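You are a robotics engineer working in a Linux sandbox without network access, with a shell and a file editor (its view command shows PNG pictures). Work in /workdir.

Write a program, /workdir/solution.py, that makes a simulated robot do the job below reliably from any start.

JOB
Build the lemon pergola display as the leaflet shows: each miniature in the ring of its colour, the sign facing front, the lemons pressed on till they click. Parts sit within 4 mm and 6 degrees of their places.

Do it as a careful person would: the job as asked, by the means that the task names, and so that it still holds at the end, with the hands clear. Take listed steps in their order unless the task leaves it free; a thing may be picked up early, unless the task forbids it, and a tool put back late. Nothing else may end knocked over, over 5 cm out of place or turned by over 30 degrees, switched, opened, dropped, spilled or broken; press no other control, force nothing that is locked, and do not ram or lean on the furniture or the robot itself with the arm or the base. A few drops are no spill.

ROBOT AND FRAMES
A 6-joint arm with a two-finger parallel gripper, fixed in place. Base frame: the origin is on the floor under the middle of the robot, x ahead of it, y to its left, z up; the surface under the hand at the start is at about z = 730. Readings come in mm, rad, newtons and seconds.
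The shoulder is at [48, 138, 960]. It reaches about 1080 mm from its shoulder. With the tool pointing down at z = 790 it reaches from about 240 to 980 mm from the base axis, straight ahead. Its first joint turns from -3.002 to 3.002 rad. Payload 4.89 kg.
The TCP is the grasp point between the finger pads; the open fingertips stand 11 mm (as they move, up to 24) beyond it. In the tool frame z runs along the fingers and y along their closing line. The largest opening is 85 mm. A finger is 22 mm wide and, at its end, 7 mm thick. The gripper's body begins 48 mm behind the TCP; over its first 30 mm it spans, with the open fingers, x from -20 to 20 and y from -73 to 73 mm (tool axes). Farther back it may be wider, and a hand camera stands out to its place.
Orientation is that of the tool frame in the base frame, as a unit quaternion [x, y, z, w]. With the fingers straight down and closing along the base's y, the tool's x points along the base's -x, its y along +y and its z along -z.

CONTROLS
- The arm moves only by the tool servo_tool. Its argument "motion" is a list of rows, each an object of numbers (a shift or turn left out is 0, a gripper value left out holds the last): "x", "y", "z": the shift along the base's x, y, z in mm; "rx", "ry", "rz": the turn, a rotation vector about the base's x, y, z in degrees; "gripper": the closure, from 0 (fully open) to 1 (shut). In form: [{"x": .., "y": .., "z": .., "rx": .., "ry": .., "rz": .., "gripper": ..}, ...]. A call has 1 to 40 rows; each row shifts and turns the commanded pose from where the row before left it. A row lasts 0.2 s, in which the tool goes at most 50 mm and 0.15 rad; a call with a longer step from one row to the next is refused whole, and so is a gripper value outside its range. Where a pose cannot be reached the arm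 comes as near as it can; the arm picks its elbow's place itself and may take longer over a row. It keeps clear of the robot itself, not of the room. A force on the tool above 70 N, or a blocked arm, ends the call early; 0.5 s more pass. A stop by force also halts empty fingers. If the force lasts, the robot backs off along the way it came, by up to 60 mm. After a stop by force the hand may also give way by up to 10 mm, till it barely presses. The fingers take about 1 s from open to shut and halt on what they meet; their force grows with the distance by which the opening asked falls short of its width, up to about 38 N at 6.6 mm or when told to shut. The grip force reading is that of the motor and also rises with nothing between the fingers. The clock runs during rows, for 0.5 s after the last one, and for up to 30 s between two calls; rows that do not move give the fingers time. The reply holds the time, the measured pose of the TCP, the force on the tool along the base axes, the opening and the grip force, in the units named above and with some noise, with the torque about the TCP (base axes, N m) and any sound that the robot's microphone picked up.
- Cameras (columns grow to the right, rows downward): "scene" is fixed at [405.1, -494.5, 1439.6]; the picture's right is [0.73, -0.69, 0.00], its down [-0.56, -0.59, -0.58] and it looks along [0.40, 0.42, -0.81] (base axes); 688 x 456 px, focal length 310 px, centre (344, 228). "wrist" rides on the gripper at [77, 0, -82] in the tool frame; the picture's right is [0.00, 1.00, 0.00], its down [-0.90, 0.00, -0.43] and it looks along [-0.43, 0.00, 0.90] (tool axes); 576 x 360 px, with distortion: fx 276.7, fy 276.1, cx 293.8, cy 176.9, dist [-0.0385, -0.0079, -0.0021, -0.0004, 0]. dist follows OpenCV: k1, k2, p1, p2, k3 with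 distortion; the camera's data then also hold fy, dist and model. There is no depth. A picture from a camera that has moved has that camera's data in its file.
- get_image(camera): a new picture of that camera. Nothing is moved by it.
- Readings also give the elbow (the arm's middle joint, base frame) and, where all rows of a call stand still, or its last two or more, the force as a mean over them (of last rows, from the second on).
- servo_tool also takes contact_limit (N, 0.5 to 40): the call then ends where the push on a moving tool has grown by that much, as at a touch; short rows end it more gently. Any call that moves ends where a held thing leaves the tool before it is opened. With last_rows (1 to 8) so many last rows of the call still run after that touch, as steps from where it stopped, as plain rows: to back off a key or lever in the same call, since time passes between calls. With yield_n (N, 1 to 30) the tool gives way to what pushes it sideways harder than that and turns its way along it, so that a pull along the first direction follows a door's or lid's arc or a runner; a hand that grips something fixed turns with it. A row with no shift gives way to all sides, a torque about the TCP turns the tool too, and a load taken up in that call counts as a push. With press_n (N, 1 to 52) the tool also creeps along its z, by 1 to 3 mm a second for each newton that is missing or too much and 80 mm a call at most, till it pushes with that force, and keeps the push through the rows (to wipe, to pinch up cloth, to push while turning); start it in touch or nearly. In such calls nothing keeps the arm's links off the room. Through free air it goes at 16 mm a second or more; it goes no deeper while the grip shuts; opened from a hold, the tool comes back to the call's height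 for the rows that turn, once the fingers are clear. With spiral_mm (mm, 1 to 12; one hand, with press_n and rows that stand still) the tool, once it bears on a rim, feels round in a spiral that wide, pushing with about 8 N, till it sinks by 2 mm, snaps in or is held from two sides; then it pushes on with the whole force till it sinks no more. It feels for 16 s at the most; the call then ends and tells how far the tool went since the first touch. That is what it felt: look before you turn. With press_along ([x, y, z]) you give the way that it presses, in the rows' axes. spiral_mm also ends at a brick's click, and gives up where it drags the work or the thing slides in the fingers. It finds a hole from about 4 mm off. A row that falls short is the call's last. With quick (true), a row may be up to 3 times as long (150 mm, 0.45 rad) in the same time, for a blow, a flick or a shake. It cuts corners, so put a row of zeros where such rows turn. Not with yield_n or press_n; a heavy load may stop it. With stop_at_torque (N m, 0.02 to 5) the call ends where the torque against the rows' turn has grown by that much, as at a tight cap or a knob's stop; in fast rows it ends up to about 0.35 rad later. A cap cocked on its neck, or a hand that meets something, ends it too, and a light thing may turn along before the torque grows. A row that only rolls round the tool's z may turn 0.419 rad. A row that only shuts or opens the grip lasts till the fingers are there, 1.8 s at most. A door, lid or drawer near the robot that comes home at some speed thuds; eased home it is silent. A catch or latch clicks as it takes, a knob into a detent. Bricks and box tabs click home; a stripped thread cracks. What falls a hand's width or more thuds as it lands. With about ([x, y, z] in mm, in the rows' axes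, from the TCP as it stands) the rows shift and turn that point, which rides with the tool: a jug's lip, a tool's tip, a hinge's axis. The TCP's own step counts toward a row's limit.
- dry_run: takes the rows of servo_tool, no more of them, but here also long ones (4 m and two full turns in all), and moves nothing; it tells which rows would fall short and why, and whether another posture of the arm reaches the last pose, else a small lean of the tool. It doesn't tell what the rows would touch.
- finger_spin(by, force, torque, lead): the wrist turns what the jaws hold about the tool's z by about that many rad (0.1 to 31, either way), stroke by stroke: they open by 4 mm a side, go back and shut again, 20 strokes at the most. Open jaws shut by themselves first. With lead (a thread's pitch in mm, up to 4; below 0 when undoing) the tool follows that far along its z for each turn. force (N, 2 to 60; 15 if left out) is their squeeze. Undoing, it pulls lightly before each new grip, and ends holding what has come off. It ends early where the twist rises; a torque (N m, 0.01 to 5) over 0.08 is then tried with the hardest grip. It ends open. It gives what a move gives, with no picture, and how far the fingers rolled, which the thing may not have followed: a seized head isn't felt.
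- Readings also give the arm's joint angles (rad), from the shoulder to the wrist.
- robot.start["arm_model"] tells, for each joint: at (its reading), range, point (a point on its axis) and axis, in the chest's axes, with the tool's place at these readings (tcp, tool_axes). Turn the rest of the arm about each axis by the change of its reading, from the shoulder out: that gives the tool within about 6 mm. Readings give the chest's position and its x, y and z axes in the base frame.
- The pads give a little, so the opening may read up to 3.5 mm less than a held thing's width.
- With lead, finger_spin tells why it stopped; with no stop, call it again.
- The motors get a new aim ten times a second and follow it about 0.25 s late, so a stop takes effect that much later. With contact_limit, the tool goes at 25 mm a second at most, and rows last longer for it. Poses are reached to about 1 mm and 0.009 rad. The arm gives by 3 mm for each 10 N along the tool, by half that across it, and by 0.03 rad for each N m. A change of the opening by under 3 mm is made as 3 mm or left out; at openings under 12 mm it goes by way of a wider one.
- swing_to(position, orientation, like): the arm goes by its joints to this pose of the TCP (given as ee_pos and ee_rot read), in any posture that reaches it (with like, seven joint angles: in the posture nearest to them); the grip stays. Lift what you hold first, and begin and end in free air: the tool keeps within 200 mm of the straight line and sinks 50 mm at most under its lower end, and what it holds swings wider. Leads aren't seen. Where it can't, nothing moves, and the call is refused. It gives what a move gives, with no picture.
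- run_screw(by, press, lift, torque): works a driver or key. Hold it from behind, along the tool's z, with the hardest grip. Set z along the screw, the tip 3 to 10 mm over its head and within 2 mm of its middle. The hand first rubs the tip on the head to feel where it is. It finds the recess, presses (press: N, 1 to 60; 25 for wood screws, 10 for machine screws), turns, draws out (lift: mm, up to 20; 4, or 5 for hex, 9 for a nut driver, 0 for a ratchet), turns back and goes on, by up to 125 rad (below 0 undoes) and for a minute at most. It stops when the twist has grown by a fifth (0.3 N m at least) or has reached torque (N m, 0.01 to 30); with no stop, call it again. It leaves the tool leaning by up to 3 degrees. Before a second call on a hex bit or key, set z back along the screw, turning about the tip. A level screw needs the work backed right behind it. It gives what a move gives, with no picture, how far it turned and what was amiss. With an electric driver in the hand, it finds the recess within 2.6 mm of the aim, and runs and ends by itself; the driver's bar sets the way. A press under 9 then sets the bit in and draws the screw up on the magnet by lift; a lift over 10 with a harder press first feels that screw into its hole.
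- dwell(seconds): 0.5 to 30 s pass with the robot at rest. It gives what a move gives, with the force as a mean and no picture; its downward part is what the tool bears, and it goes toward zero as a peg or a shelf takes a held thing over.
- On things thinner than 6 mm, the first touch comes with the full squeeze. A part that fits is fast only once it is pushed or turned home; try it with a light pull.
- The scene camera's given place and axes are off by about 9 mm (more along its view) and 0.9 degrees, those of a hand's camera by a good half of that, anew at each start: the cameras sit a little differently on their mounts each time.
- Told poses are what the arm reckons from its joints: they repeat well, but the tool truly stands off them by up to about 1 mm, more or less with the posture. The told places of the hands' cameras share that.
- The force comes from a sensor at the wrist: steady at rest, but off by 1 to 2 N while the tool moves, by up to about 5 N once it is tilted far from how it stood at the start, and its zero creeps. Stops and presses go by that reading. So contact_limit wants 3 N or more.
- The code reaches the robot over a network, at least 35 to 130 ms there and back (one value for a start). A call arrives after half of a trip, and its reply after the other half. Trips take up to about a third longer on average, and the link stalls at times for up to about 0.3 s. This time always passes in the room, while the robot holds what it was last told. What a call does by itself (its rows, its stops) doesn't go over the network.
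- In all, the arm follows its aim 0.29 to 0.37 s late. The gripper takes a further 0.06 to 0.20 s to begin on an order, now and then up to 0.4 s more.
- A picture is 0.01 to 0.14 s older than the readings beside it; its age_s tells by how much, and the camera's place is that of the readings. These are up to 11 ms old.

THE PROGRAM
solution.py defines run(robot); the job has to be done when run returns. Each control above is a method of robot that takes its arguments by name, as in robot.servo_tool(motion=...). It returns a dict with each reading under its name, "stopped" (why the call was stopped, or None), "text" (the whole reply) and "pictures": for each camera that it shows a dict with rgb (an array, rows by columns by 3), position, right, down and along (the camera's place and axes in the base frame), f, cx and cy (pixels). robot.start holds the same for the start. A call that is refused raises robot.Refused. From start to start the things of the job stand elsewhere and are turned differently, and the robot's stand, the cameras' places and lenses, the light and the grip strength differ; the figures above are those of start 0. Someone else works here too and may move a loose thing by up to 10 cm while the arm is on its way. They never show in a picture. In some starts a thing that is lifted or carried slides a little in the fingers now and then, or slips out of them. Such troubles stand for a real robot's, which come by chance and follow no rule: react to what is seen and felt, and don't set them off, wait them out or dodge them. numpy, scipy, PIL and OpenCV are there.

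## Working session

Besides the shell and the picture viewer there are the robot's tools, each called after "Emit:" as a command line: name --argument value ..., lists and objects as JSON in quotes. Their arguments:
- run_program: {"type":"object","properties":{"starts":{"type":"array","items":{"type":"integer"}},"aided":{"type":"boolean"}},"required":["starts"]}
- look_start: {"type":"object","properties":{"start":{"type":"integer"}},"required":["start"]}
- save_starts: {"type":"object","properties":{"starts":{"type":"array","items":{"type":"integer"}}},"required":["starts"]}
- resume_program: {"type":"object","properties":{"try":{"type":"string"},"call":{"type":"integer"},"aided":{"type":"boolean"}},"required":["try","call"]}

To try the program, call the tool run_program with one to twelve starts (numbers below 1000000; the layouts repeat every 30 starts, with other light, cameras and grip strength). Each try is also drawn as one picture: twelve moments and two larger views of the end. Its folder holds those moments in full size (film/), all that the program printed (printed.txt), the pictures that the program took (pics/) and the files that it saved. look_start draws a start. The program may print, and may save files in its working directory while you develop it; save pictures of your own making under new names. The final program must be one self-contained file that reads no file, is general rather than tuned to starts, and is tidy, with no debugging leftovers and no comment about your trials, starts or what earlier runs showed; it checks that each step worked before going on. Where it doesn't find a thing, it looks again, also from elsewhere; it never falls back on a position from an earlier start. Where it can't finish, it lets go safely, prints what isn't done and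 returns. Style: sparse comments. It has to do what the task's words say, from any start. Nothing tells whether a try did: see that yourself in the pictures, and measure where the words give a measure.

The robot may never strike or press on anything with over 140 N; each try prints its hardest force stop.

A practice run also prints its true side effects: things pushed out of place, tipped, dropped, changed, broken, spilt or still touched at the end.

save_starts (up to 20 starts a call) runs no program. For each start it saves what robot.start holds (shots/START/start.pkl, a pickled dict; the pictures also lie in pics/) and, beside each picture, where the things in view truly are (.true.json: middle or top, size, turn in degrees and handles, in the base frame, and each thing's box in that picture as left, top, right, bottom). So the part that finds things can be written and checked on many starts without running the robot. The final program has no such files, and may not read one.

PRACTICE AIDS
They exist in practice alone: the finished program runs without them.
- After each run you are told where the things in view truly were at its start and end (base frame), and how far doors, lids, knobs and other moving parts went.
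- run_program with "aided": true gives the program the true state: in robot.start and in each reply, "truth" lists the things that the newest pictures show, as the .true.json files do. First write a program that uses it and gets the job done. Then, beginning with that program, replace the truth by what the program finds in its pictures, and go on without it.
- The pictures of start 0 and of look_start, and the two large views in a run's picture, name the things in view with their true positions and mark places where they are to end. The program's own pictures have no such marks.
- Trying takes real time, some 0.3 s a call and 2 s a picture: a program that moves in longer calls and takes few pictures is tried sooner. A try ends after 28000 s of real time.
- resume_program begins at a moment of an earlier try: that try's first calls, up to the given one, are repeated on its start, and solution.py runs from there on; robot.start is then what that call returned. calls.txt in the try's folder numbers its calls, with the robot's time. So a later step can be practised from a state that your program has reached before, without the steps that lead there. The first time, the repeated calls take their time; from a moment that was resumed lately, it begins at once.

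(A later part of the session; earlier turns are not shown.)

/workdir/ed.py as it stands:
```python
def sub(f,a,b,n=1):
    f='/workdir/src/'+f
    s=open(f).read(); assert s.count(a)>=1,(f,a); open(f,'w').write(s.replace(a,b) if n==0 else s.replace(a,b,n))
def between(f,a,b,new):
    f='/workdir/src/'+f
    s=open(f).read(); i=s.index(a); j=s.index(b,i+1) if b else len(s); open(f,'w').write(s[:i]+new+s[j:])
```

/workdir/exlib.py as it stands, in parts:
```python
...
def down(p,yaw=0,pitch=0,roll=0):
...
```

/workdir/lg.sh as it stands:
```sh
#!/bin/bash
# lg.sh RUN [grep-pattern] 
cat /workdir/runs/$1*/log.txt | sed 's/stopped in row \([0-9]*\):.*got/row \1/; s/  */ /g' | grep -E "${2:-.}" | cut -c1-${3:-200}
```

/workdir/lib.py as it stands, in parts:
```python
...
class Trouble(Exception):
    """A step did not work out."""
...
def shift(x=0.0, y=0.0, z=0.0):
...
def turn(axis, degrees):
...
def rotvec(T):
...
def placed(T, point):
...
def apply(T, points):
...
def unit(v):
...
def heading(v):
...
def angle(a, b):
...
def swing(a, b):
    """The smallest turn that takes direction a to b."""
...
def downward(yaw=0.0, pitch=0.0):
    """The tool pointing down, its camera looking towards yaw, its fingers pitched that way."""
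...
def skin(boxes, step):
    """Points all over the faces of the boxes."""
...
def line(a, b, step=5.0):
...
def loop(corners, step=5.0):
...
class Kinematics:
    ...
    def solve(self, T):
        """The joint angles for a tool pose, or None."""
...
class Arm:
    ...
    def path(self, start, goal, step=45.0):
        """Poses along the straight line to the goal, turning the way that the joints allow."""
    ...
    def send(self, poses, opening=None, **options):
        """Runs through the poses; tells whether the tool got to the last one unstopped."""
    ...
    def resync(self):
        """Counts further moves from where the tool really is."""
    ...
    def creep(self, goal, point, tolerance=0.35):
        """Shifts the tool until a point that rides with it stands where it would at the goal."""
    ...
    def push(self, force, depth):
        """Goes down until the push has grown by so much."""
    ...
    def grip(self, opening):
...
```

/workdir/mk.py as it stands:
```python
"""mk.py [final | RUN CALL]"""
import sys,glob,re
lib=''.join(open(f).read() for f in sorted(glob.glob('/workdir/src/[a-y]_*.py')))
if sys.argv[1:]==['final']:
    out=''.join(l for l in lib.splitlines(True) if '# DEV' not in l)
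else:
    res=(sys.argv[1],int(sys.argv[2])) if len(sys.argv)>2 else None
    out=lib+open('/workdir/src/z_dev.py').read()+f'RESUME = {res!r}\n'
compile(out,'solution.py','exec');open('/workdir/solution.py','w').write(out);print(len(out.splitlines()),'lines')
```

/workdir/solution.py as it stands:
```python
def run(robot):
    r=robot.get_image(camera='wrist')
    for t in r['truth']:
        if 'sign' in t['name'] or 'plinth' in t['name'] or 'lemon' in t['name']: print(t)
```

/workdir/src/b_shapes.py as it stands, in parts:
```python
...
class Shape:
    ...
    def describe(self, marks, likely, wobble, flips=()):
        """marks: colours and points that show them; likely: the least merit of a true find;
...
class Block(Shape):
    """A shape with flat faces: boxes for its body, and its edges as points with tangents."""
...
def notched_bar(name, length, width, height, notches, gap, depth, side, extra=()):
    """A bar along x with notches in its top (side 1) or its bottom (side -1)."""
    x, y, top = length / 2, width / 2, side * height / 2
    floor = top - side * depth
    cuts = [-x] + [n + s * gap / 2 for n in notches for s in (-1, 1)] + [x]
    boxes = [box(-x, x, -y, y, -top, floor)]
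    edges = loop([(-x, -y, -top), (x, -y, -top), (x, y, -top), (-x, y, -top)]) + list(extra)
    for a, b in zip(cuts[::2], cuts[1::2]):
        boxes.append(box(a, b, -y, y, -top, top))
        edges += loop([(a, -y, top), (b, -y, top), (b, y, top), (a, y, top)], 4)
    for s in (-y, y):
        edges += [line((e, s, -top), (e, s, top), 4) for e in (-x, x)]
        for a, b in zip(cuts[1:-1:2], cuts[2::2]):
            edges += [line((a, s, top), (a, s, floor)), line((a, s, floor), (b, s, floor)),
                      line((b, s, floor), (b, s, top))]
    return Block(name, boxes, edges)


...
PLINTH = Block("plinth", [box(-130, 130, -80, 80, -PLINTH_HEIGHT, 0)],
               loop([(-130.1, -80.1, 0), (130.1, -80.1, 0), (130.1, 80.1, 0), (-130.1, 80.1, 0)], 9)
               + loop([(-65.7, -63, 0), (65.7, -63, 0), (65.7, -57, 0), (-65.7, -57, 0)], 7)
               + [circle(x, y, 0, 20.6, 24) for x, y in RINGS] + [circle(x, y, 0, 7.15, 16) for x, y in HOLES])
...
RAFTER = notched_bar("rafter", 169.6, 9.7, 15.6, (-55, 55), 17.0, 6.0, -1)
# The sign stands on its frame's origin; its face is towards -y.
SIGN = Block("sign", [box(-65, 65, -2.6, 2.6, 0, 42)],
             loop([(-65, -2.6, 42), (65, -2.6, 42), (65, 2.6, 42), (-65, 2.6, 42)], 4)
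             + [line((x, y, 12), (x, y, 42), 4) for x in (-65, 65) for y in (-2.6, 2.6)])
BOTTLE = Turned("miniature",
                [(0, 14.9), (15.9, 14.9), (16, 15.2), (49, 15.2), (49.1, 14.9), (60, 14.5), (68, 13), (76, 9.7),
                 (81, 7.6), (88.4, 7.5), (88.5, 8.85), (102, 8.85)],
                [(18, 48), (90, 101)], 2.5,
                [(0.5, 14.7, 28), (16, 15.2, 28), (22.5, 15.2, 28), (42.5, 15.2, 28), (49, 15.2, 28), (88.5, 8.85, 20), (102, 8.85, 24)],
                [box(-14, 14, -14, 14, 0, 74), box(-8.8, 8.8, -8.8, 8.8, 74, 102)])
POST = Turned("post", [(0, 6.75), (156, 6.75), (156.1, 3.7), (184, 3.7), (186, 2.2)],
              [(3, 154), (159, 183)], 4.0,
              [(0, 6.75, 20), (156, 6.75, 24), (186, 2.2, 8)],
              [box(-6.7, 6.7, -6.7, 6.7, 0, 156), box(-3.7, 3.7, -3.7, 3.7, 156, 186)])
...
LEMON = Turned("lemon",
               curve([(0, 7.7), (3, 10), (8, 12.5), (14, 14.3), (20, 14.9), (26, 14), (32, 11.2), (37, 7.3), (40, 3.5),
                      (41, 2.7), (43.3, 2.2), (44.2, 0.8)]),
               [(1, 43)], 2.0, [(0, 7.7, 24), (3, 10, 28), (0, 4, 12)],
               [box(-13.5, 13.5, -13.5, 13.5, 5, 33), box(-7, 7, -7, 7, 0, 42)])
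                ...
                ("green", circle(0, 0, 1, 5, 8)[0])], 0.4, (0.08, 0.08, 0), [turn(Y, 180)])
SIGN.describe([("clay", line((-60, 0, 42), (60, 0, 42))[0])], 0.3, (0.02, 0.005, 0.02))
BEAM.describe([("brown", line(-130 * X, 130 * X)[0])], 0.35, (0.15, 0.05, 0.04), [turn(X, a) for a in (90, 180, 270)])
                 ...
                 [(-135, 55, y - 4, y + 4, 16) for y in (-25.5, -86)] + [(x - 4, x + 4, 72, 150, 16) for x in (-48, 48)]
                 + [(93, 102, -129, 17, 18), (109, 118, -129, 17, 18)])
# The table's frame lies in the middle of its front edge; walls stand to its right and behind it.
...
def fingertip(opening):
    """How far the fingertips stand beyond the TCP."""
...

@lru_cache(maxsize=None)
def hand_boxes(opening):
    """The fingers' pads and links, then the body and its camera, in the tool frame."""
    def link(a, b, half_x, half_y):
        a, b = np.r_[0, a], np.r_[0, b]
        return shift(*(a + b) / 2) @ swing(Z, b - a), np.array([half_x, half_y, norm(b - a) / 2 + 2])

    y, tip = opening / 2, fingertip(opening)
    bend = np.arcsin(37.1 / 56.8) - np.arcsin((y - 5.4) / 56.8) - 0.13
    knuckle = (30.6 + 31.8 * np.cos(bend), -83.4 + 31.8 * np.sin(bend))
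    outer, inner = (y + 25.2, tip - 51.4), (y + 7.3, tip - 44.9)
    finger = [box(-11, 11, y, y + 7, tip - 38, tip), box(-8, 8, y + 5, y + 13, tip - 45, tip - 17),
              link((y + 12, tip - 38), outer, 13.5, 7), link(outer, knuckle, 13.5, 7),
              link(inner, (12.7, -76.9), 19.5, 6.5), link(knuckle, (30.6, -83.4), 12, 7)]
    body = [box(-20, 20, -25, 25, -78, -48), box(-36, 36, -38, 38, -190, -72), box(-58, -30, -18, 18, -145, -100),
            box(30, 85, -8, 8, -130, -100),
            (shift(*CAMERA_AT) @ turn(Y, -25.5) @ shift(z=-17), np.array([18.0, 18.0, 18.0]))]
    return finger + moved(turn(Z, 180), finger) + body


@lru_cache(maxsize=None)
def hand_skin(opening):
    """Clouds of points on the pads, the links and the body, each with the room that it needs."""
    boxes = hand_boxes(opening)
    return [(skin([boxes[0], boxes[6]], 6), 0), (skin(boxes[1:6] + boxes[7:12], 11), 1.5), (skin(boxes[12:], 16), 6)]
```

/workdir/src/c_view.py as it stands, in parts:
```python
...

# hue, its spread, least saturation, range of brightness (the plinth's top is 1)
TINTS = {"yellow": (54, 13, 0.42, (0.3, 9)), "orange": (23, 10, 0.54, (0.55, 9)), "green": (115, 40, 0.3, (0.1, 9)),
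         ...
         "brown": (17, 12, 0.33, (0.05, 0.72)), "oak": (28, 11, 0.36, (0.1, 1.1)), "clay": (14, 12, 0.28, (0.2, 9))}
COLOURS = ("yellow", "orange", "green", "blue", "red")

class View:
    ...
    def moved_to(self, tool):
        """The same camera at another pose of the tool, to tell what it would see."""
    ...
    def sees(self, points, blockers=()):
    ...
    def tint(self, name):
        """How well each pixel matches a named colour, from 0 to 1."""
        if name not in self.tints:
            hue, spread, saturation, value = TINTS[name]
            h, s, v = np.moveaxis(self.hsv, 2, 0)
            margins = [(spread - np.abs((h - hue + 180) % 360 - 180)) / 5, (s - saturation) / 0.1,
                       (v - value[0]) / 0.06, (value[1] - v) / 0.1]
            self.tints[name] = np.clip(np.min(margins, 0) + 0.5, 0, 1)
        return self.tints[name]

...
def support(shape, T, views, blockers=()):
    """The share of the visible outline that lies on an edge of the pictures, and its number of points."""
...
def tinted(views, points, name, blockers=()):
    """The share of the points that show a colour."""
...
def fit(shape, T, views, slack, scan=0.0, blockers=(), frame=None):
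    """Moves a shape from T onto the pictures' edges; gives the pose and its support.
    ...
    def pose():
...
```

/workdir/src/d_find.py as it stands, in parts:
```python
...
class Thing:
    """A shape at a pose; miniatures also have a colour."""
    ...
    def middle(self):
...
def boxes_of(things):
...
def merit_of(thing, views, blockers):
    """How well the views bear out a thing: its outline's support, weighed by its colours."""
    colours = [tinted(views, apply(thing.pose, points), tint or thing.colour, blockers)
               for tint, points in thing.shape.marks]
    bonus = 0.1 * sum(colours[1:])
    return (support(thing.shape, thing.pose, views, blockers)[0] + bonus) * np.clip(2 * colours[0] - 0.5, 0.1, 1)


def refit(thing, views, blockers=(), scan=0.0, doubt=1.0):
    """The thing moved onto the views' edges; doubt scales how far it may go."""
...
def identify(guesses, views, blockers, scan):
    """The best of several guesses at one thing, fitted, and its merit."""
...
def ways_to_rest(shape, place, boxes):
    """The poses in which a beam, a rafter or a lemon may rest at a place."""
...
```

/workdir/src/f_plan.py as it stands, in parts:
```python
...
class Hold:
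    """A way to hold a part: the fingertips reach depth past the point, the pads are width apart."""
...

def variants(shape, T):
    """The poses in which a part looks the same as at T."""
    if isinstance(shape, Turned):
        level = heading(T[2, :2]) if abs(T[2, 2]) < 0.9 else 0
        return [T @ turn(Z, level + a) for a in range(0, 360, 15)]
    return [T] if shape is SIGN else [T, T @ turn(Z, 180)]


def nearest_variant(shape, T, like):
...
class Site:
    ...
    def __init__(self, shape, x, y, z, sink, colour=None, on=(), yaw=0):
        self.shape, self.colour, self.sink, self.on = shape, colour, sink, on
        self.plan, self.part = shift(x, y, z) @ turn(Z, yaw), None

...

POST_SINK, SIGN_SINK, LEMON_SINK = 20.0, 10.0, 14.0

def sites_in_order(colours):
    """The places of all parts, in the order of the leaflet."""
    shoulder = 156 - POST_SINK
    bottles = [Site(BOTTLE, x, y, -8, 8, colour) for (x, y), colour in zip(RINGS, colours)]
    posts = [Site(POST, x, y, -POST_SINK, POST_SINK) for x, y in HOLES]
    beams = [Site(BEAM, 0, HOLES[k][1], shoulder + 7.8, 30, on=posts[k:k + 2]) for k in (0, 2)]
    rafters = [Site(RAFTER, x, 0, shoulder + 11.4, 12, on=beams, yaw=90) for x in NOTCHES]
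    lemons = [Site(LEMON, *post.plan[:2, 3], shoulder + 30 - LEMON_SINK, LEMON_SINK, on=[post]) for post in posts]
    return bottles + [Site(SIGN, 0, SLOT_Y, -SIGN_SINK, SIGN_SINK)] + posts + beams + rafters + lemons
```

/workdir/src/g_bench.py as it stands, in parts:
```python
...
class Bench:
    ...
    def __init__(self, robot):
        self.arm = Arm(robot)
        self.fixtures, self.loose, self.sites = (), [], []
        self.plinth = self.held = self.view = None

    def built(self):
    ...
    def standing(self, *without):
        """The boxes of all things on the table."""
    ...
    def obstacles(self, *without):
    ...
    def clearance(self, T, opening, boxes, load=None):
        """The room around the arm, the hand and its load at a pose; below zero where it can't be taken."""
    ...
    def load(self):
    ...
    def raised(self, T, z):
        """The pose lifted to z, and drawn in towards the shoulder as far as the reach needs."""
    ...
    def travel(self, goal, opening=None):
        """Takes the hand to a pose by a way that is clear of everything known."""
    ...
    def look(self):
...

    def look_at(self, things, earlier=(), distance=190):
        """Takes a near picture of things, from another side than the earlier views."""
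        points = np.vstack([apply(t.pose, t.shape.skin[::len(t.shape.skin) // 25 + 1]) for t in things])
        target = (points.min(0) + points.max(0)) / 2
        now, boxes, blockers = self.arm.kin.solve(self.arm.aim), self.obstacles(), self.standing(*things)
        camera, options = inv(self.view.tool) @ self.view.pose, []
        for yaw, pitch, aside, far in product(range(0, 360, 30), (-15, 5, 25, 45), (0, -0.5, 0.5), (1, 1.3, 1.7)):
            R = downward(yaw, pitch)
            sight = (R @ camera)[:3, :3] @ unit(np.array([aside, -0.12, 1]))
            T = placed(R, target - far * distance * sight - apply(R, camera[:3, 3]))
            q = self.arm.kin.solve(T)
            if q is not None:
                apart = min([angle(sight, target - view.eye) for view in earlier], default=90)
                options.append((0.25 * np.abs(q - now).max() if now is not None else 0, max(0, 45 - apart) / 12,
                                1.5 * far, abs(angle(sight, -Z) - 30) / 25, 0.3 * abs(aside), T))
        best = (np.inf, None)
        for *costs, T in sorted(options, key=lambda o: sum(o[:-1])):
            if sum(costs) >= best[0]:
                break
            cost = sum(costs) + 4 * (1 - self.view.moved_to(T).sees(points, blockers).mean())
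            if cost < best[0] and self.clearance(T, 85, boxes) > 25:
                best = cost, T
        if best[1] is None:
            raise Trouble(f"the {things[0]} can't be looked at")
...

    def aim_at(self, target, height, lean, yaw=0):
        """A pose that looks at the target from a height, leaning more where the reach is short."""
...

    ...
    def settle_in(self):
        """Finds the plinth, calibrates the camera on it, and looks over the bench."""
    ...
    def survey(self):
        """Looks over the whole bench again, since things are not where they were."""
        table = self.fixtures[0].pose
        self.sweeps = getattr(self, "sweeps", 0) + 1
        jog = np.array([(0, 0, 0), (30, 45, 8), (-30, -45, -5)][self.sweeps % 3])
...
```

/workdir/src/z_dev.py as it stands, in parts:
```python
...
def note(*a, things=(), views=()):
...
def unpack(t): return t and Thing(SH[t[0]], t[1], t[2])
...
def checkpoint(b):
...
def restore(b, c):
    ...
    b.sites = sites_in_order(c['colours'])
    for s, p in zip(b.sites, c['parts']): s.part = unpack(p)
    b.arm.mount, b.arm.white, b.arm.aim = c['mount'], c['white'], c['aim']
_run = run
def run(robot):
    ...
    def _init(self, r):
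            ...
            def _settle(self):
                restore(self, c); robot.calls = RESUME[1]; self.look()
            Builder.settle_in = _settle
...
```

View /workdir/tmp/a.png

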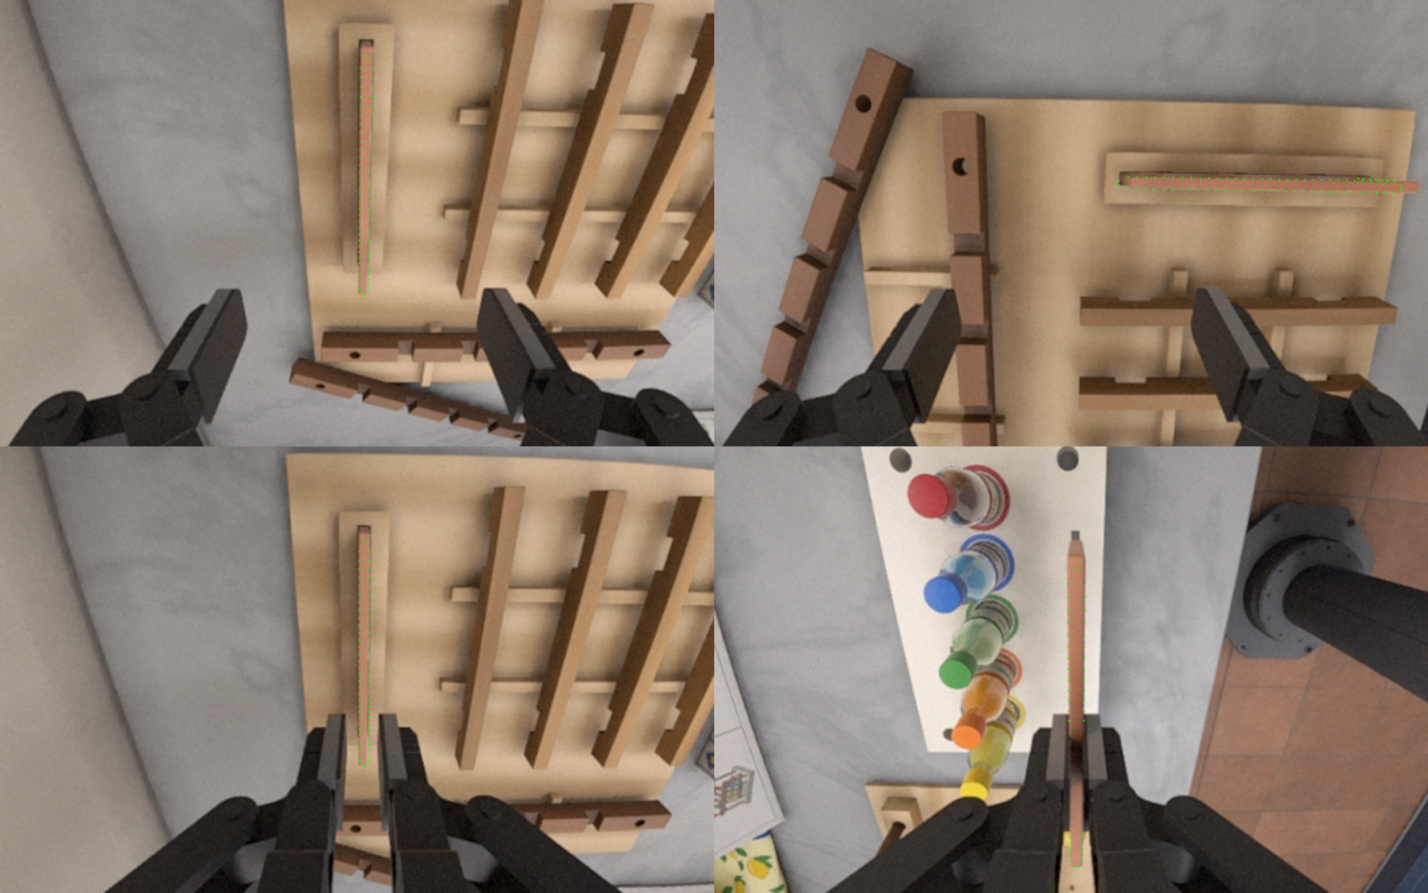

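```bash
cd /workdir && python3 - <<'EOF'
from ed import *
# ---- shapes
sub('b_shapes.py','''        edges += loop([(a, -y, top), (b, -y, top), (b, y, top), (a, y, top)], 4)
''','''        edges += loop([(a, -y, top), (b, -y, top), (b, y, top), (a, y, top)], 4)
    edges += [line((e, -y, z), (e, y, z), 2) for e in (-x, x) for z in (-top, top)]
''')
between('b_shapes.py','SIGN = Block(','BOTTLE = Turned','''SIGN = Block("sign", [box(-65, 65, -2.6, 2.6, 0, 42)],
             [line((-65, y, z), (65, y, z), 5) for y in (-2.6, 2.6) for z in (0, 42)]
             + [line((x, y, 0), (x, y, 42), 3) for x in (-65, 65) for y in (-2.6, 2.6)]
             + [line((x, -2, z), (x, 2, z), 0.6) for x in (-65, 65) for z in (0, 42)])
''')
sub('b_shapes.py','''SIGN.describe([("clay", line((-60, 0, 42), (60, 0, 42))[0])], 0.3, (0.02, 0.005, 0.02))''',
'''SIGN.describe([(tint, line((-50, y, z), (50, y, z))[0]) for tint, y, z in
               (("clay", 0, 42), ("clay", 2.6, 28), ("pale", -2.6, 28))], 0.3, (0.03, 0.02, 0.02), [turn(Z, 180)])''')
sub('b_shapes.py','[(93, 102, -129, 17, 18), (109, 118, -129, 17, 18)]','[(93, 102, -129, 17, 18), (109, 118, -129, 17, 18)]')
# ---- tints
between('c_view.py','# hue, its spread','COLOURS = ','''# hue, its spread, range of saturation, range of brightness (the plinth's top is 1)
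TINTS = {"yellow": (54, 13, (0.42, 9), (0.3, 9)), "orange": (23, 10, (0.54, 9), (0.55, 9)),
         "green": (115, 40, (0.3, 9), (0.1, 9)), "blue": (220, 25, (0.45, 9), (0.3, 9)),
         "red": (355, 13, (0.5, 9), (0.35, 9)), "dark": (20, 18, (0.3, 9), (0.02, 0.42)),
         "brown": (17, 12, (0.33, 9), (0.05, 0.72)), "oak": (28, 11, (0.36, 9), (0.1, 1.1)),
         "clay": (14, 12, (0.28, 9), (0.2, 9)), "pale": (0, 999, (-1, 0.24), (0.3, 9))}
''')
sub('c_view.py','''(s - saturation) / 0.1,
                       (v - value[0])''','''(s - saturation[0]) / 0.1,
                       (saturation[1] - s) / 0.1, (v - value[0])''')
sub('d_find.py','''    colours = [tinted(views, apply(thing.pose, points), tint or thing.colour, blockers)
''','''    own = [(B, half - 1.5) for B, half in thing.boxes] if thing.shape is SIGN else []
    colours = [tinted(views, apply(thing.pose, points), tint or thing.colour, list(blockers) + own)
''')
# ---- holds
between('f_plan.py','@lru_cache(maxsize=None)\ndef holds_for','def variants(','''@lru_cache(maxsize=None)
def holds_for(shape, quarter=0):
    """The holds for a part, best first; a bar may lie some quarter turns from upright."""
    holds = []
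    for (spare, extra), pitch in product(((14, 0), (7, 3)), range(-90, 91, 15)):
        cost, R, slant = extra + abs(pitch) / 15, downward(0, pitch), np.radians(abs(pitch))
        if shape is BOTTLE:
            if abs(pitch) <= 60:
                holds.append(Hold(cost, (0, 0, 95), R, 14 - abs(pitch) / 8, 17.7, spare))
            if abs(pitch) >= 30:
                holds.append(Hold(cost - 0.5, (0, 0, 48), R, 7, 30, spare))
        elif shape is POST:
            if abs(pitch) <= 60:
                holds.append(Hold(cost, (0, 0, 138), R, 17, 13.5, spare))
            if abs(pitch) >= 30:
                holds.append(Hold(cost, (0, 0, 100), R, (4.8 - 11 * np.cos(slant)) / np.sin(slant), 13.5, spare))
        elif shape is LEMON:
            holds.append(Hold(extra + abs(pitch) / 60 + 0.7 * (pitch < 0), (0, 0, 20), R, 7, 29.8, spare))
        elif abs(pitch) <= 45:
            lying = shift(*shape.middle) @ turn(X, -90 * quarter)
            width, height = shape.size[1:][::(-1) ** quarter]
            ends = [x for x in (70, -70, 110, -110) if abs(x) < shape.size[0] / 2 - 12]
            for x, side, shallow in product([0, 12, -12, 25, -25, 45, -45] + ends, (0, 180), (0, 3.5)):
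                low = max(2.2 - height / 2, height / 2 - 13.4) + shallow
                point = (x * np.cos(np.radians(side)), 0, low + 11 * np.sin(slant))
                best = -12 if shape is RAFTER else 0
                if low < height / 2 - 3:
                    holds.append(Hold(cost + abs(x - best) / 20 + shallow / 2, apply(lying, point),
                                      lying @ turn(Z, side) @ R, 0, width, spare))
    return sorted(holds, key=lambda hold: hold.cost)


def quarter_of(thing):
    """How many quarter turns about its length a flat-faced part lies from upright."""
    if isinstance(thing.shape, Turned):
        return 0
    return round(np.degrees(np.arctan2(thing.pose[2, 1], thing.pose[2, 2])) / 90) % 4


def rolled(shape, T, degrees):
    return T @ shift(*shape.middle) @ turn(X, degrees) @ shift(*-shape.middle)


''')
sub('f_plan.py','POST_SINK, SIGN_SINK, LEMON_SINK = 20.0, 10.0, 14.0','POST_SINK, SIGN_SINK, LEMON_SINK = 22.0, 10.0, 14.0')
sub('f_plan.py','shoulder = 156 - POST_SINK','shoulder = 156.5 - POST_SINK')
# ---- look_at
between('g_bench.py','    def look_at(','    def aim_at(','''    def look_at(self, thing, earlier=(), distance=190):
        """Takes a near picture of a thing, from another side than the earlier views."""
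        shape, target = thing.shape, thing.middle
        points = apply(thing.pose, shape.skin[::len(shape.skin) // 25 + 1])
        corners = apply(thing.pose, shape.middle + skin([(np.eye(4), shape.size / 2 + 6)], 999))
        now, boxes, blockers = self.arm.kin.solve(self.arm.aim), self.obstacles(), self.standing(thing)
        side = unit(np.cross(Z, thing.pose[:3, 0]))
        camera, options = inv(self.view.tool) @ self.view.pose, []
        for yaw, pitch, aside, far in product(range(0, 360, 30), (-15, 5, 25, 45), (0, -0.5, 0.5), (1, 1.3, 1.7)):
            R = downward(yaw, pitch)
            sight = (R @ camera)[:3, :3] @ unit(np.array([aside, -0.12, 1]))
            T = placed(R, target - far * distance * sight - apply(R, camera[:3, 3]))
            q = self.arm.kin.solve(T)
            if q is not None:
                apart = min([angle(sight, target - view.eye) for view in earlier], default=90)
                edge_on = 6 * max(0, 0.5 - abs(sight @ side)) if isinstance(shape, Block) else 0
                options.append((0.25 * np.abs(q - now).max() if now is not None else 0, max(0, 45 - apart) / 12,
                                1.5 * far, abs(angle(sight, -Z) - 33) / 25, 0.3 * abs(aside), edge_on, T))
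        best = (np.inf, None)
        for *costs, T in sorted(options, key=lambda o: sum(o[:-1])):
            if sum(costs) >= best[0]:
                break
            view = self.view.moved_to(T)
            cost = sum(costs) + 4 * (1 - view.sees(points, blockers).mean()) + 3 * (1 - view.sees(corners).mean())
            if cost < best[0] and self.clearance(T, 85, boxes) > 25:
                best = cost, T
        if best[1] is None:
            raise Trouble(f"the {thing} can't be looked at")
        self.travel(best[1], 85)
        return self.look()

''')
open('/workdir/src/h_build.py','w').write('''# ---------------------------------------------------------------- handling

BACK, LIFT = 65.0, 40.0


def between_pads(shape, T):
    """A part's pose in the tool frame, once the closing pads have centred it and turned it flat against them."""
    if isinstance(shape, Turned):
        R = swing(T[:3, 2], T[:3, 2] * [1, 0, 1])
    else:
        face = T[:3, 1 + np.abs(T[1, 1:3]).argmax()]
        R = swing(face, Y * np.sign(face[1]))
    T = shift(z=15) @ R @ shift(z=-15) @ T
    return shift(y=-apply(T, shape.middle)[1]) @ T


class Handler(Bench):
    """Takes parts up and puts them down."""

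    def inspect(self, thing):
        """Looks at a loose part from two sides and updates it and its neighbours; gives the views."""
        views = [self.look_at(thing)]
        views.append(self.look_at(thing, views))
        z, blockers = self.fixtures[0].pose[2, 3], self.standing(thing)
        place = shift(*thing.middle[:2], z) @ turn(Z, heading(thing.pose[:, 2 if thing.shape is LEMON else 0]))
        rivals = [Thing(thing.shape, T) for T in ways_to_rest(thing.shape, place, boxes_of(self.fixtures[2:]))]
        seen, merit = identify([thing] + rivals, views, blockers, 7.0)
        note('inspect', thing, seen.middle, seen.middle - thing.middle, 'tilt', angle(seen.pose[:3, 2], Z), 'merit', merit, things=[seen], views=views)  # DEV
        if merit < thing.shape.likely:
            raise Trouble(f"the {thing} is not where it was")
        thing.pose = seen.pose
        for other in self.neighbours(thing, 50):
            blockers = self.standing(other)
            seen = refit(other, views, blockers, 3.0, 0.5)
            if merit_of(seen, views, blockers) > max(other.shape.likely, merit_of(other, views, blockers) + 0.05):
                other.pose = seen.pose
        return views

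    def neighbours(self, thing, reach):
        gaps = [(gap(t.boxes, apply(thing.pose, thing.shape.skin), reach), t) for t in self.loose if t is not thing]
        return [t for room, t in sorted(gaps, key=lambda g: g[0]) if room < reach]

    def lying_on(self, thing):
        """The loose parts that a thing would take along when it is lifted."""
        above = np.vstack([apply(shift(z=z) @ thing.pose, thing.shape.skin) for z in (8, 16, 24)])
        return [t for t in self.neighbours(thing, 20) if gap(t.boxes, above) < -2 and t.middle[2] > thing.middle[2]]

    def best_pose(self, choices, opening, boxes, rise, bound):
        """Of choices (cost, tool pose), the cheapest at which the hand can come, grip and leave."""
        options, now = [], self.arm.kin.solve(self.arm.aim)
        for cost, T in choices:
            cost += (angle(T[:3, 2], -Z) / 30) ** 2
            q = self.arm.kin.solve(T) if cost < bound else None
            if q is not None:
                wrist = 0.1 * abs(q[5]) + (0 if now is None else 0.05 * abs(q[5] - now[5]))
                options.append((cost + wrist + 3 * (abs(q[5]) > 2.85), T))
        best = (bound, None)
        for cost, T in sorted(options, key=lambda o: o[0]):
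            if cost >= best[0]:
                break
            ways = (shift(z=rise) @ T, T @ shift(z=-BACK), shift(z=6) @ T, T @ shift(z=-25), shift(z=rise / 2) @ T)
            reached = all(self.arm.kin.solve(P) is not None for P in ways[:2])
            room = np.inf if reached and self.clearance(T, opening, boxes) > 0.7 else 0
            for P in ways:
                if room > 1:
                    room = min(room, self.clearance(P, opening, boxes))
            if room > 1 and cost + max(0, 16 / room - 2) < best[0]:
                best = cost + max(0, 16 / room - 2), T
        return best

    def plan(self, thing, goals, rise, askew=14, bound=30.0):
        """The best way to take a part to one of the goals: (cost, hold, pose to pick, pose to place), or None.

        The fingers may meet a bar askew by so many degrees, since they turn it as they close.
        """
        shape, boxes, best = thing.shape, self.obstacles(thing), None
        if isinstance(shape, Turned):
            starts = [(0, T) for T in variants(shape, thing.pose)]
        else:
            starts = [(abs(a) / 5, rolled(shape, thing.pose, a)) for a in range(-askew, askew + 1, 7)]
        for hold in holds_for(shape, quarter_of(thing)):
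            if hold.cost >= bound:
                break
            first, pick = self.best_pose([(cost, T @ hold.tool) for cost, T in starts], hold.opening, boxes, LIFT,
                                         bound - hold.cost)
            if pick is not None:
                second, place = self.best_pose([(0, T @ hold.tool) for T in goals], hold.opening, boxes, rise,
                                               bound - hold.cost - first)
                if place is not None:
                    bound = hold.cost + first + second
                    best = bound, hold, pick, place
        return best

    def pick(self, thing, hold, T, views):
        """Grips a part with the tool at T and lifts it."""
        arm = self.arm
        arm.grip(hold.opening)
        self.travel(T @ shift(z=-BACK))
        arm.resync()
        view, blockers = self.look(), self.standing(thing)
        seen = refit(thing, views + [view], blockers, doubt=0.3)
        merit = merit_of(seen, [view], blockers)
        note('hover', seen.middle - thing.middle, 'merit', merit, things=[seen], views=[view])  # DEV
        if merit < 0.7 * thing.shape.likely:
            raise Trouble(f"the {thing} is not where it was")
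        T, thing.pose = shift(*seen.middle - thing.middle) @ T, seen.pose
        near = T @ shift(z=8 - BACK)
        arm.send(arm.path(arm.aim, near, 8) + arm.path(near, T, 5), contact_limit=6)
        if apply(inv(T), arm.pose[:3, 3])[2] < -3.5:
            arm.go(T @ shift(z=-BACK), 10)
            raise Trouble(f"the fingers met something on their way to the {thing}")
        arm.grip(0)
        note('shut', arm.opening, arm.reply["force"], (arm.pose - T)[:3, 3])  # DEV
        if not -4.5 < arm.opening - hold.width < 7.5:
            arm.grip(max(hold.opening, arm.opening + 8))
            arm.go(T @ shift(z=-BACK), 10)
            raise Trouble(f"the fingers did not close on the {thing}")
        self.loose.remove(thing)
        self.held = Thing(thing.shape, between_pads(thing.shape, inv(arm.pose) @ thing.pose), thing.colour)
        self.hold, self.origin = hold, self.in_hand().pose
        if not arm.go(shift(z=LIFT) @ arm.aim, 5, contact_limit=30):
            raise Trouble(f"the {thing} did not come away")

    def in_hand(self):
        """The held part, in the base frame."""
        return Thing(self.held.shape, self.arm.pose @ self.held.pose, self.held.colour)

    def holding(self):
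        return self.held is not None and self.arm.opening > 0.55 * self.hold.width

    def sight(self):
        """Takes a picture and finds in it how the part sits in the fingers."""
        if not self.holding():
            raise Trouble(f"the {self.held} has slipped out")
        view, part, pads = self.look(), self.in_hand(), self.arm.pose @ shift(z=15)
        blockers, free = self.standing(), 1.0 if part.shape is LEMON else 0.02
        firm = fit(part.shape, part.pose, [view], (0.2, 0.1, free, 0.002, free / 25, 0.002), 0, blockers, pads)
        slid = fit(part.shape, part.pose, [view], (3, 0.3, 3, 0.006, 0.06, 0.006), 10, blockers, pads)
        for (T, merit), tag in zip((firm, slid), ('firm', 'slid')): note('in hand', tag, (inv(pads) @ T @ inv(part.pose) @ pads)[:3, 3], np.degrees(rotvec(inv(pads) @ T @ inv(part.pose) @ pads)), 'merit', merit, things=[Thing(part.shape, T)], views=[view])  # DEV
        self.held.pose = inv(self.arm.pose) @ (slid if slid[1] > firm[1] + 0.07 else firm)[0]
        return view

    def release(self):
        """Opens the fingers and draws them back; gives the part as it was let go."""
        part = self.in_hand()
        self.arm.grip(max(self.hold.opening, self.arm.opening + 7))
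        self.held = None
        self.arm.go(self.arm.aim @ shift(z=-BACK), 10)
        return part

    def set_down(self, goal):
        """Puts the held part down at a pose, as a loose part."""
        self.travel(shift(z=LIFT) @ goal @ inv(self.held.pose))
        self.sight()
        T = goal @ inv(self.held.pose)
        self.arm.creep(shift(z=25) @ T, self.held.pose[:3, 3])
        self.arm.push(4, 27.5)
        note('set down', self.arm.pose[2, 3] - T[2, 3])  # DEV
        self.loose.append(self.release())

    def free_places(self, thing, R):
        """Poses with the turn R, at any heading, on bare stretches of the table and the trays; handiest first."""
        shape, places = thing.shape, []
        points = apply(R, skin([(np.eye(4), shape.size / 2)], 20))
        for ground in (self.fixtures[0], *self.fixtures[2:]):
            B, half = ground.boxes[0]
            others = [b for b in self.obstacles(thing) if b[0][2, 3] + b[1][2] > B[2, 3] + half[2] + 2]
            far = [min(half[0], 380 - half[0]), half[1]]
            for x, y, yaw in product(*[np.arange(-h, f, 35) for h, f in zip(half, far)], range(0, 180, 30)):
                T = shift(x, y, half[2] - points[:, 2].min()) @ turn(Z, yaw)
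                flat = apply(T, points)[:, :2]
                reach = norm((B @ T)[:2, 3] - self.arm.kin.base[:2])
                if 420 < reach < 860 and (flat > 12 - half[:2]).all() and (flat < np.subtract(far, 12)).all():
                    room = gap(others, apply(B @ T, points), 60)
                    if room > 12:
                        places.append((abs(reach - 640) / 10 - room, B @ T))
        return [T @ turn(Z, yaw) @ R @ shift(*-shape.middle)
                for _, T in sorted(places, key=lambda p: p[0])[:25] for yaw in (0, 180)]


# ---------------------------------------------------------------- building

class Builder(Handler):
    """Puts the parts in their places, in the order of the leaflet."""

    def track(self, views):
        """Follows the plinth, and the parts on it, in views that show it."""
        blockers = self.standing(self.plinth) + (self.in_hand().boxes if self.held else [])
        T, merit = fit(PLINTH, self.plinth.pose, views, (3, 3, 1, 0, 0, 0.02), 5, blockers)
        count = support(PLINTH, T, views, blockers)[1]
        note('  track', (T - self.plinth.pose)[:3, 3], heading(T[:, 0]) - heading(self.plinth.pose[:, 0]), (merit, count), things=[Thing(PLINTH, T)], views=views)  # DEV
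        if count > 60:
            if merit < 0.45:
                raise Trouble("the plinth is not where it was")
            change = T @ inv(self.plinth.pose)
            for thing in self.built():
                thing.pose = change @ thing.pose

    def target(self, site):
        """The tool pose that puts the held part in its place."""
        goal = nearest_variant(site.shape, site.pose(self.plinth.pose), self.in_hand().pose)
        return goal @ inv(self.held.pose)

    def insert(self, site, attempt):
        """Lets the held part down into its place; tells whether it went in."""
        arm, shape = self.arm, site.shape
        self.travel(shift(z=site.sink + 12) @ self.target(site))
        self.track([self.look()])
        T, foot = self.target(site), self.held.pose[:3, 3]
        arm.creep(shift(z=site.sink + 3) @ T, foot)

        def high():
            return (apply(arm.pose, foot) - apply(T, foot))[2]

        arm.push(5, site.sink + 10)
        note('lowered', 'high', high(), (apply(arm.pose, foot) - apply(T, foot))[:2], arm.reply["force"], arm.reply["wrist_torque"])  # DEV
        if high() > 1.5 and isinstance(shape, Turned):
            arm.push(11, high() + 10)
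            note('pushed', 'high', high(), (apply(arm.pose, foot) - apply(T, foot))[:2], arm.reply["force"], arm.reply["wrist_torque"])  # DEV
        if attempt >= 2 and high() > site.sink - 2:
            arm.send([arm.aim] * 3, press_n=10, press_along=[0, 0, -1], spiral_mm=1 + attempt)
            arm.resync()
            note('spiral', 'high', high(), (apply(arm.pose, foot) - apply(T, foot))[:2], arm.reply["force"], arm.reply["text"][-300:])  # DEV
        if shape is LEMON:
            return high() < site.sink - 2
        if 2 < high() < site.sink - 2 and (isinstance(shape, Turned) or attempt >= 2):
            arm.push(30, high() + 17)
            note('pushed hard', 'high', high(), (apply(arm.pose, foot) - apply(T, foot))[:2], arm.reply["force"], arm.reply["wrist_torque"])  # DEV
        return high() < 2.2

    def put(self, site, place):
        """Carries the held part over its place and works it in."""
        top = max(apply(t.pose, t.shape.skin)[:, 2].max() for t in self.built())
        above = self.raised(place, place[2, 3] + top + 20 - apply(place, self.load())[:, 2].min())
        for attempt in range(5):
            self.travel(above)
            self.track([self.sight()])
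            if self.insert(site, attempt):
                return
            self.arm.go(placed(self.arm.aim, self.arm.aim[:3, 3] + (site.sink + 12) * Z), 4)
        raise Trouble(f"the {self.held} does not go in")

    def press_home(self, site):
        """Presses on top of a part with the shut fingers, a lemon until it clicks; gives how high it then stands."""
        arm, part = self.arm, site.part
        tall = part.shape.skin[:, 2].max()
        top = apply(part.pose, (0, 0, tall))
        tools = [(0, shift(*top) @ downward(yaw, pitch) @ shift(z=-fingertip(0)))
                 for yaw in range(0, 360, 15) for pitch in (0, 10)]
        T = self.best_pose(tools, 0, self.obstacles(part), 20, 30)[1]
        if T is None:
            raise Trouble(f"the {part} can't be pressed")
        self.travel(T @ shift(z=-BACK))
        arm.grip(0)
        arm.creep(shift(z=8) @ T, fingertip(0) * Z)
        arm.push(4, 30)
        seated, clicks = apply(site.pose(self.plinth.pose), (0, 0, tall))[2], arm.clicks
        note('touch', apply(arm.pose, fingertip(0) * Z)[2] - seated, arm.reply["force"])  # DEV
        for force in (20, 35, 50):
            arm.send([arm.aim] * 6, press_n=force, press_along=[0, 0, -1])
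            high = apply(arm.pose, fingertip(0) * Z)[2] - seated
            note('press', force, 'high', high, arm.reply["force"], arm.clicks - clicks)  # DEV
            if arm.clicks > clicks or (part.shape is not LEMON and high < 1):
                break
        arm.resync()
        arm.go(shift(z=BACK) @ arm.aim, 10)
        site.clicked |= arm.clicks > clicks

    def measure(self, site):
        """Looks at a placed part; gives its offset from its place (mm, degrees), or None where it is gone."""
        part, views = site.part, [self.look()]
        views.append(self.look_at(part, views))
        self.track(views)
        nominal, blockers = self.plinth.pose @ site.plan, self.standing(part)
        guesses = [part.pose] + [shift(z=z) @ site.pose(self.plinth.pose) for z in (0, site.sink / 2)]
        fits = [refit(Thing(part.shape, T, part.colour), views, blockers, 3.0) for T in guesses]
        merit, seen = max(((merit_of(seen, views, blockers), seen) for seen in fits), key=lambda f: f[0])
        part.pose = nearest_variant(site.shape, seen.pose, nominal)
        off = part.middle - apply(nominal, site.shape.middle)
        askew = np.degrees(norm(rotvec(part.pose @ inv(nearest_variant(site.shape, nominal, part.pose)))))
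        note('measure', part, inv(self.plinth.pose)[:3, :3] @ off, askew, 'merit', merit, things=[part], views=views)  # DEV
        return (off, askew) if merit > 0.8 * part.shape.likely else None

    def confirm(self, site):
        """Checks that the part sits in its place, and presses it home where it stands high."""
        for _ in range(3):
            found = self.measure(site)
            if found is None:
                break
            off, askew = found
            if norm(off) < 3.2 and askew < 4.5 and (site.clicked or site.shape is not LEMON):
                return
            if site.shape is not LEMON and (norm(off[:2]) > 2.2 or askew > 3):
                break
            self.press_home(site)
        self.loose.append(site.part)
        site.part = None
        raise Trouble(f"the {self.loose[-1]} does not sit right")

    def direct(self, thing, site):
        """The plan that takes a part straight to its place, or None."""
        if quarter_of(thing) == 0 and not self.lying_on(thing):
            return self.plan(thing, variants(site.shape, site.pose(self.plinth.pose)), site.sink + 15, bound=16)
        return None

    def choose(self, site):
        """The loose part for a site that is best to take; a rafter on its side goes first, while there is room."""
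        def cost(thing):
            if thing.shape is RAFTER and quarter_of(thing) and not self.lying_on(thing):
                return -1
            return (self.direct(thing, site) or [99])[0]

        things = [t for t in self.loose if (t.shape, t.colour) == (site.shape, site.colour)]
        if not things:
            raise Trouble(f"no {Thing(site.shape, None, site.colour)} is to be seen")
        return min(things, key=cost)

    def stopovers(self, thing, site):
        """Poses in which to leave a part so that it is better to take than it is now."""
        shape, quarter = thing.shape, quarter_of(thing)
        if isinstance(shape, Turned):
            return self.free_places(thing, placed(thing.pose, 0))
        if shape is not site.shape or quarter == 0:
            return self.free_places(thing, turn(X, 90 * quarter))
        way = 1 if quarter == 1 else -1
        if shape is RAFTER and quarter != 2:
            return [rolled(shape, T @ shift(y=y, z=7.5), 22 * way)
                    for T in variants(shape, site.pose(self.plinth.pose)) for y in (-16, 16)]
        return [shift(z=z) @ T for T in self.free_places(thing, turn(X, 90 * quarter - 56 * way)) for z in (0, 5)]

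    def rearrange(self, thing, site, views):
        """Moves a part that can't go straight to its place, or else one that is in its way."""
        for other in self.lying_on(thing) or [thing] + self.neighbours(thing, 40)[:3]:
            if other is not thing or self.view is not views[-1]:
                views = self.inspect(other)
            plan = self.plan(other, self.stopovers(other, site), LIFT, askew=35)
            if plan:
                _, hold, pick, place = plan
                note('stage', other, plan[0], 'tilts', angle(pick[:3, 2], -Z), angle(place[:3, 2], -Z), 'open', hold.opening, hold.tool[:3, 3], 'to', place[:3, 3])  # DEV
                self.pick(other, hold, pick, views)
                return self.set_down(place @ inv(hold.tool))
        raise Trouble(f"the {thing} can't be taken")

    def advance(self, site):
        """Fills a site, or prepares for that."""
        thing = self.choose(site)
        views = self.inspect(thing)
        plan = self.direct(thing, site)
        if plan is None:
            return self.rearrange(thing, site, views)
        _, hold, pick, place = plan
        note('plan', plan[0], 'tilts', angle(pick[:3, 2], -Z), angle(place[:3, 2], -Z), 'open', hold.opening, hold.tool[:3, 3])  # DEV
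        self.pick(thing, hold, pick, views)
        clicks = self.arm.clicks
        self.put(site, place)
        site.part, site.clicked = self.release(), self.arm.clicks > clicks
        self.confirm(site)

    def let_go(self):
        """Puts a part that is still in the fingers back where it came from."""
        if self.holding():
            self.set_down(self.origin)
        self.held = None

    def build(self):
        for site in self.sites:
            for _ in range(8):
                if site.part:
                    break
                checkpoint(self)  # DEV
                try:
                    self.advance(site)
                except Trouble as trouble:
                    note('TROUBLE', trouble); self.troubles += 1  # DEV
                    if self.troubles > MAX_TROUBLES: return  # DEV
                    self.let_go()
                    self.survey()
            if not site.part:
                raise Trouble(f"the {site} is not in place")


def run(robot):
    builder = Builder(robot)
    builder.troubles = 0  # DEV
    builder.settle_in()
    builder.build()


MAX_TROUBLES = 0  # DEV
''')
sub('g_bench.py','''        self.plinth = self.held = self.view = None
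''','''        self.plinth = self.held = self.hold = self.origin = self.view = None
        self.sweeps = 0
''')
sub('g_bench.py','self.sweeps = getattr(self, "sweeps", 0) + 1','self.sweeps += 1')
sub('f_plan.py','self.plan, self.part = shift(x, y, z) @ turn(Z, yaw), None','self.plan, self.part, self.clicked = shift(x, y, z) @ turn(Z, yaw), None, False')
sub('z_dev.py','for s, p in zip(b.sites, c[\'parts\']): s.part = unpack(p)','for s, p in zip(b.sites, c[\'parts\']): s.part = unpack(p); s.clicked = bool(p)')
EOF
./lg.sh 011 checkpoint | tail -9; python3 mk.py 011_start2 156
```

```text
 107 170.1 --- checkpoint 3 cpu 19.66
 132 214.4 --- checkpoint 4 cpu 20.58
 156 264.6 --- checkpoint 5 cpu 21.56
 180 314.4 --- checkpoint 6 cpu 24.66
 207 362.2 --- checkpoint 7 cpu 25.95
 232 413.4 --- checkpoint 8 cpu 27.10
 257 464.7 --- checkpoint 9 cpu 28.21
 289 515.8 --- checkpoint 10 cpu 29.34
 313 560.7 --- checkpoint 11 cpu 30.96
1793 lines
```

Emit:
resume_program --try "011_start2" --call 156

```text
start 2: the program ran to its end; ended at 384 s after 70 calls; force stops 0; side effects: none; picture: runs/013_start2/film.png
truly, at the start (base frame, mm): tiled pergola plinth middle [692.0, -116.0, 744.0], turned -89.0 degrees; chestnut post middle [820.0, 324.0, 831.0], turned -90.0 degrees; chestnut post middle [820.0, 256.0, 831.0], turned -90.0 degrees; chestnut post middle [820.0, 188.0, 831.0], turned -90.0 degrees; chestnut post middle [820.0, 120.0, 831.0], turned -90.0 degrees; notched beam middle [901.0, -457.0, 744.0], turned -117.0 degrees; notched beam middle [803.0, -415.0, 754.0], turned -90.0 degrees; pergola rafter middle [662.0, -299.0, 754.0], turned -90.0 degrees; pergola rafter middle [662.0, -349.0, 754.0], turned -90.0 degrees; pergola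 rafter middle [662.0, -399.0, 754.0], turned -90.0 degrees; pergola rafter middle [661.0, -449.0, 754.0], turned -90.0 degrees; lemon display miniature middle [725.0, 165.0, 789.0], turned -77.0 degrees; melon display miniature middle [725.0, 336.0, 789.0], turned -110.0 degrees; pistachio display miniature middle [725.0, 108.0, 789.0], turned -66.0 degrees; aniseed display miniature middle [738.0, 222.0, 789.0], turned -157.0 degrees; berry display miniature middle [725.0, 279.0, 789.0], turned -99.0 degrees
truly, at the end (base frame, mm): tiled pergola plinth middle [692.0, -116.0, 744.0], turned -89.0 degrees; chestnut post middle [660.0, 84.0, 747.0], turned 130.0 degrees; chestnut post middle [820.0, 256.0, 831.0], turned -90.0 degrees; chestnut post middle [820.0, 188.0, 831.0], turned -90.0 degrees; chestnut post middle [636.0, -7.0, 829.0], turned -104.0 degrees; notched beam middle [901.0, -457.0, 744.0], turned -117.0 degrees; notched beam middle [803.0, -415.0, 754.0], turned -90.0 degrees; pergola rafter middle [662.0, -299.0, 754.0], turned -90.0 degrees; pergola rafter middle [662.0, -349.0, 754.0], turned -90.0 degrees; pergola rafter middle [662.0, -399.0, 754.0], turned -90.0 degrees; pergola rafter middle [661.0, -449.0, 754.0], turned -90.0 degrees; lemon display miniature middle [696.0, -30.0, 801.0], turned -90.0 degrees; melon display miniature middle [695.0, -74.0, 801.0], turned -80.0 degrees; pistachio display miniature middle [697.0, -115.0, 801.0], turned -110.0 degrees; aniseed display miniature middle [698.0, -158.0, 801.0], turned 159.0 degrees; berry display miniature middle [698.0, -202.0, 801.0], turned -150.0 degrees
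calls 226 cpu 7
```

```bash
cd /workdir && ./lg.sh 013 | grep -v -E "creep|track|checkpoint" | cut -c1-190
```

```text
 161 271.3 inspect sign [661.1 -518.4 758.1] [-0.2 -0.2 3.5] tilt 0.58 merit 0.80
 161 271.3 plan 6.08 tilts 0.58 0.00 open 12 [0.0 -0.0 56.8]
 164 277.2 hover [-0.1 -0.1 -0.1] merit 0.75
 166 281.9 shut 4.80 [0.0 -0.9 0.4] [-0.4 0.7 0.6]
 169 290.2 in hand firm [0.1 -0.0 0.0] [0.0 0.0 -0.0] merit 0.68
 169 290.2 in hand slid [6.8 0.1 -7.7] [0.0 2.8 0.1] merit 0.55
 176 298.1 lowered high 8.94 [0.4 0.1] [-1.0 -1.0 -0.5] [0.2 -0.1 -0.0]
 179 301.4 in hand firm [0.1 -0.0 0.0] [0.0 0.0 -0.0] merit 0.63
 179 301.4 in hand slid [7.0 -0.3 -8.0] [-0.0 3.3 -0.2] merit 0.57
 186 310.3 lowered high -0.13 [-0.1 0.3] [-0.4 -1.2 0.5] [0.2 -0.0 0.0]
 191 316.6 measure sign [0.2 0.4 -0.7] 1.60 merit 0.96
 195 324.4 inspect post [820.3 120.1 831.4] [0.3 0.1 -0.1] tilt 0.04 merit 0.60
 195 324.4 plan 0.21 tilts 0.04 0.00 open 28 [-0.0 0.0 145.8]
 198 331.3 hover [-0.0 -0.1 0.0] merit 0.81
 200 336.2 shut 14.10 [0.1 -1.1 0.7] [-0.1 0.1 0.1]
 203 343.3 in hand firm [-0.1 -0.0 -0.0] [0.2 -0.0 0.0] merit 0.81
 203 343.3 in hand slid [0.1 -0.0 -0.3] [0.3 -0.1 0.0] merit 0.83
 210 353.8 lowered high 0.43 [0.7 -0.1] [-0.1 -0.7 -0.1] [0.1 0.0 0.0]
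 215 360.7 measure post [-0.3 0.7 0.9] 0.54 merit 0.82
 219 368.0 inspect post [820.1 323.9 831.7] [0.6 0.2 0.1] tilt 0.02 merit 0.81
 219 368.0 plan 0.02 tilts 0.02 0.00 open 28 [-0.0 0.0 145.8]
 222 371.9 hover [0.0 -0.0 -0.0] merit 0.81
 224 377.5 shut 13.50 [0.2 0.0 0.2] [0.5 -1.2 1.3]
 226 383.7 SOUND heard: thud
 226 383.7 STOP stopped in row 17: the held thing left the tool; the commanded pose is now the measured one [0.1 -0.8 -0.4]
 226 383.7 TROUBLE the arm was stopped on its way (stopped in row 17: the held thing left the tool; the commanded pose is now the measured one)
```

```bash
cd /workdir && tail -3 runs/013_start2/calls.txt; ./lg.sh 013 checkpoint; python3 - <<'EOF'
from ed import *
sub('z_dev.py',"b.arm.mount, b.arm.white, b.arm.aim = c['mount'], c['white'], c['aim']","b.arm.mount, b.arm.white = c['mount'], c['white']")
sub('z_dev.py',"restore(self, c); robot.calls = RESUME[1]; self.look()","restore(self, c); robot.calls = RESUME[2]; self.arm.note(robot.dwell(seconds=0.5)); self.arm.resync(); self.look()")
sub('h_build.py','MAX_TROUBLES = 0','MAX_TROUBLES = 3')
s=open('mk.py').read().replace("res=(sys.argv[1],int(sys.argv[2]))","res=(sys.argv[1],int(sys.argv[2]),int(sys.argv[-1]))");open('mk.py','w').write(s)
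EOF
python3 mk.py 013_start2 215 226
```

```text
224 377.5 s servo_tool
225 379.8 s servo_tool
226 383.7 s servo_tool
 157 0.0 --- checkpoint 5 cpu 0.66
 191 316.6 --- checkpoint 6 cpu 5.09
 215 360.7 --- checkpoint 7 cpu 6.35
1793 lines
```

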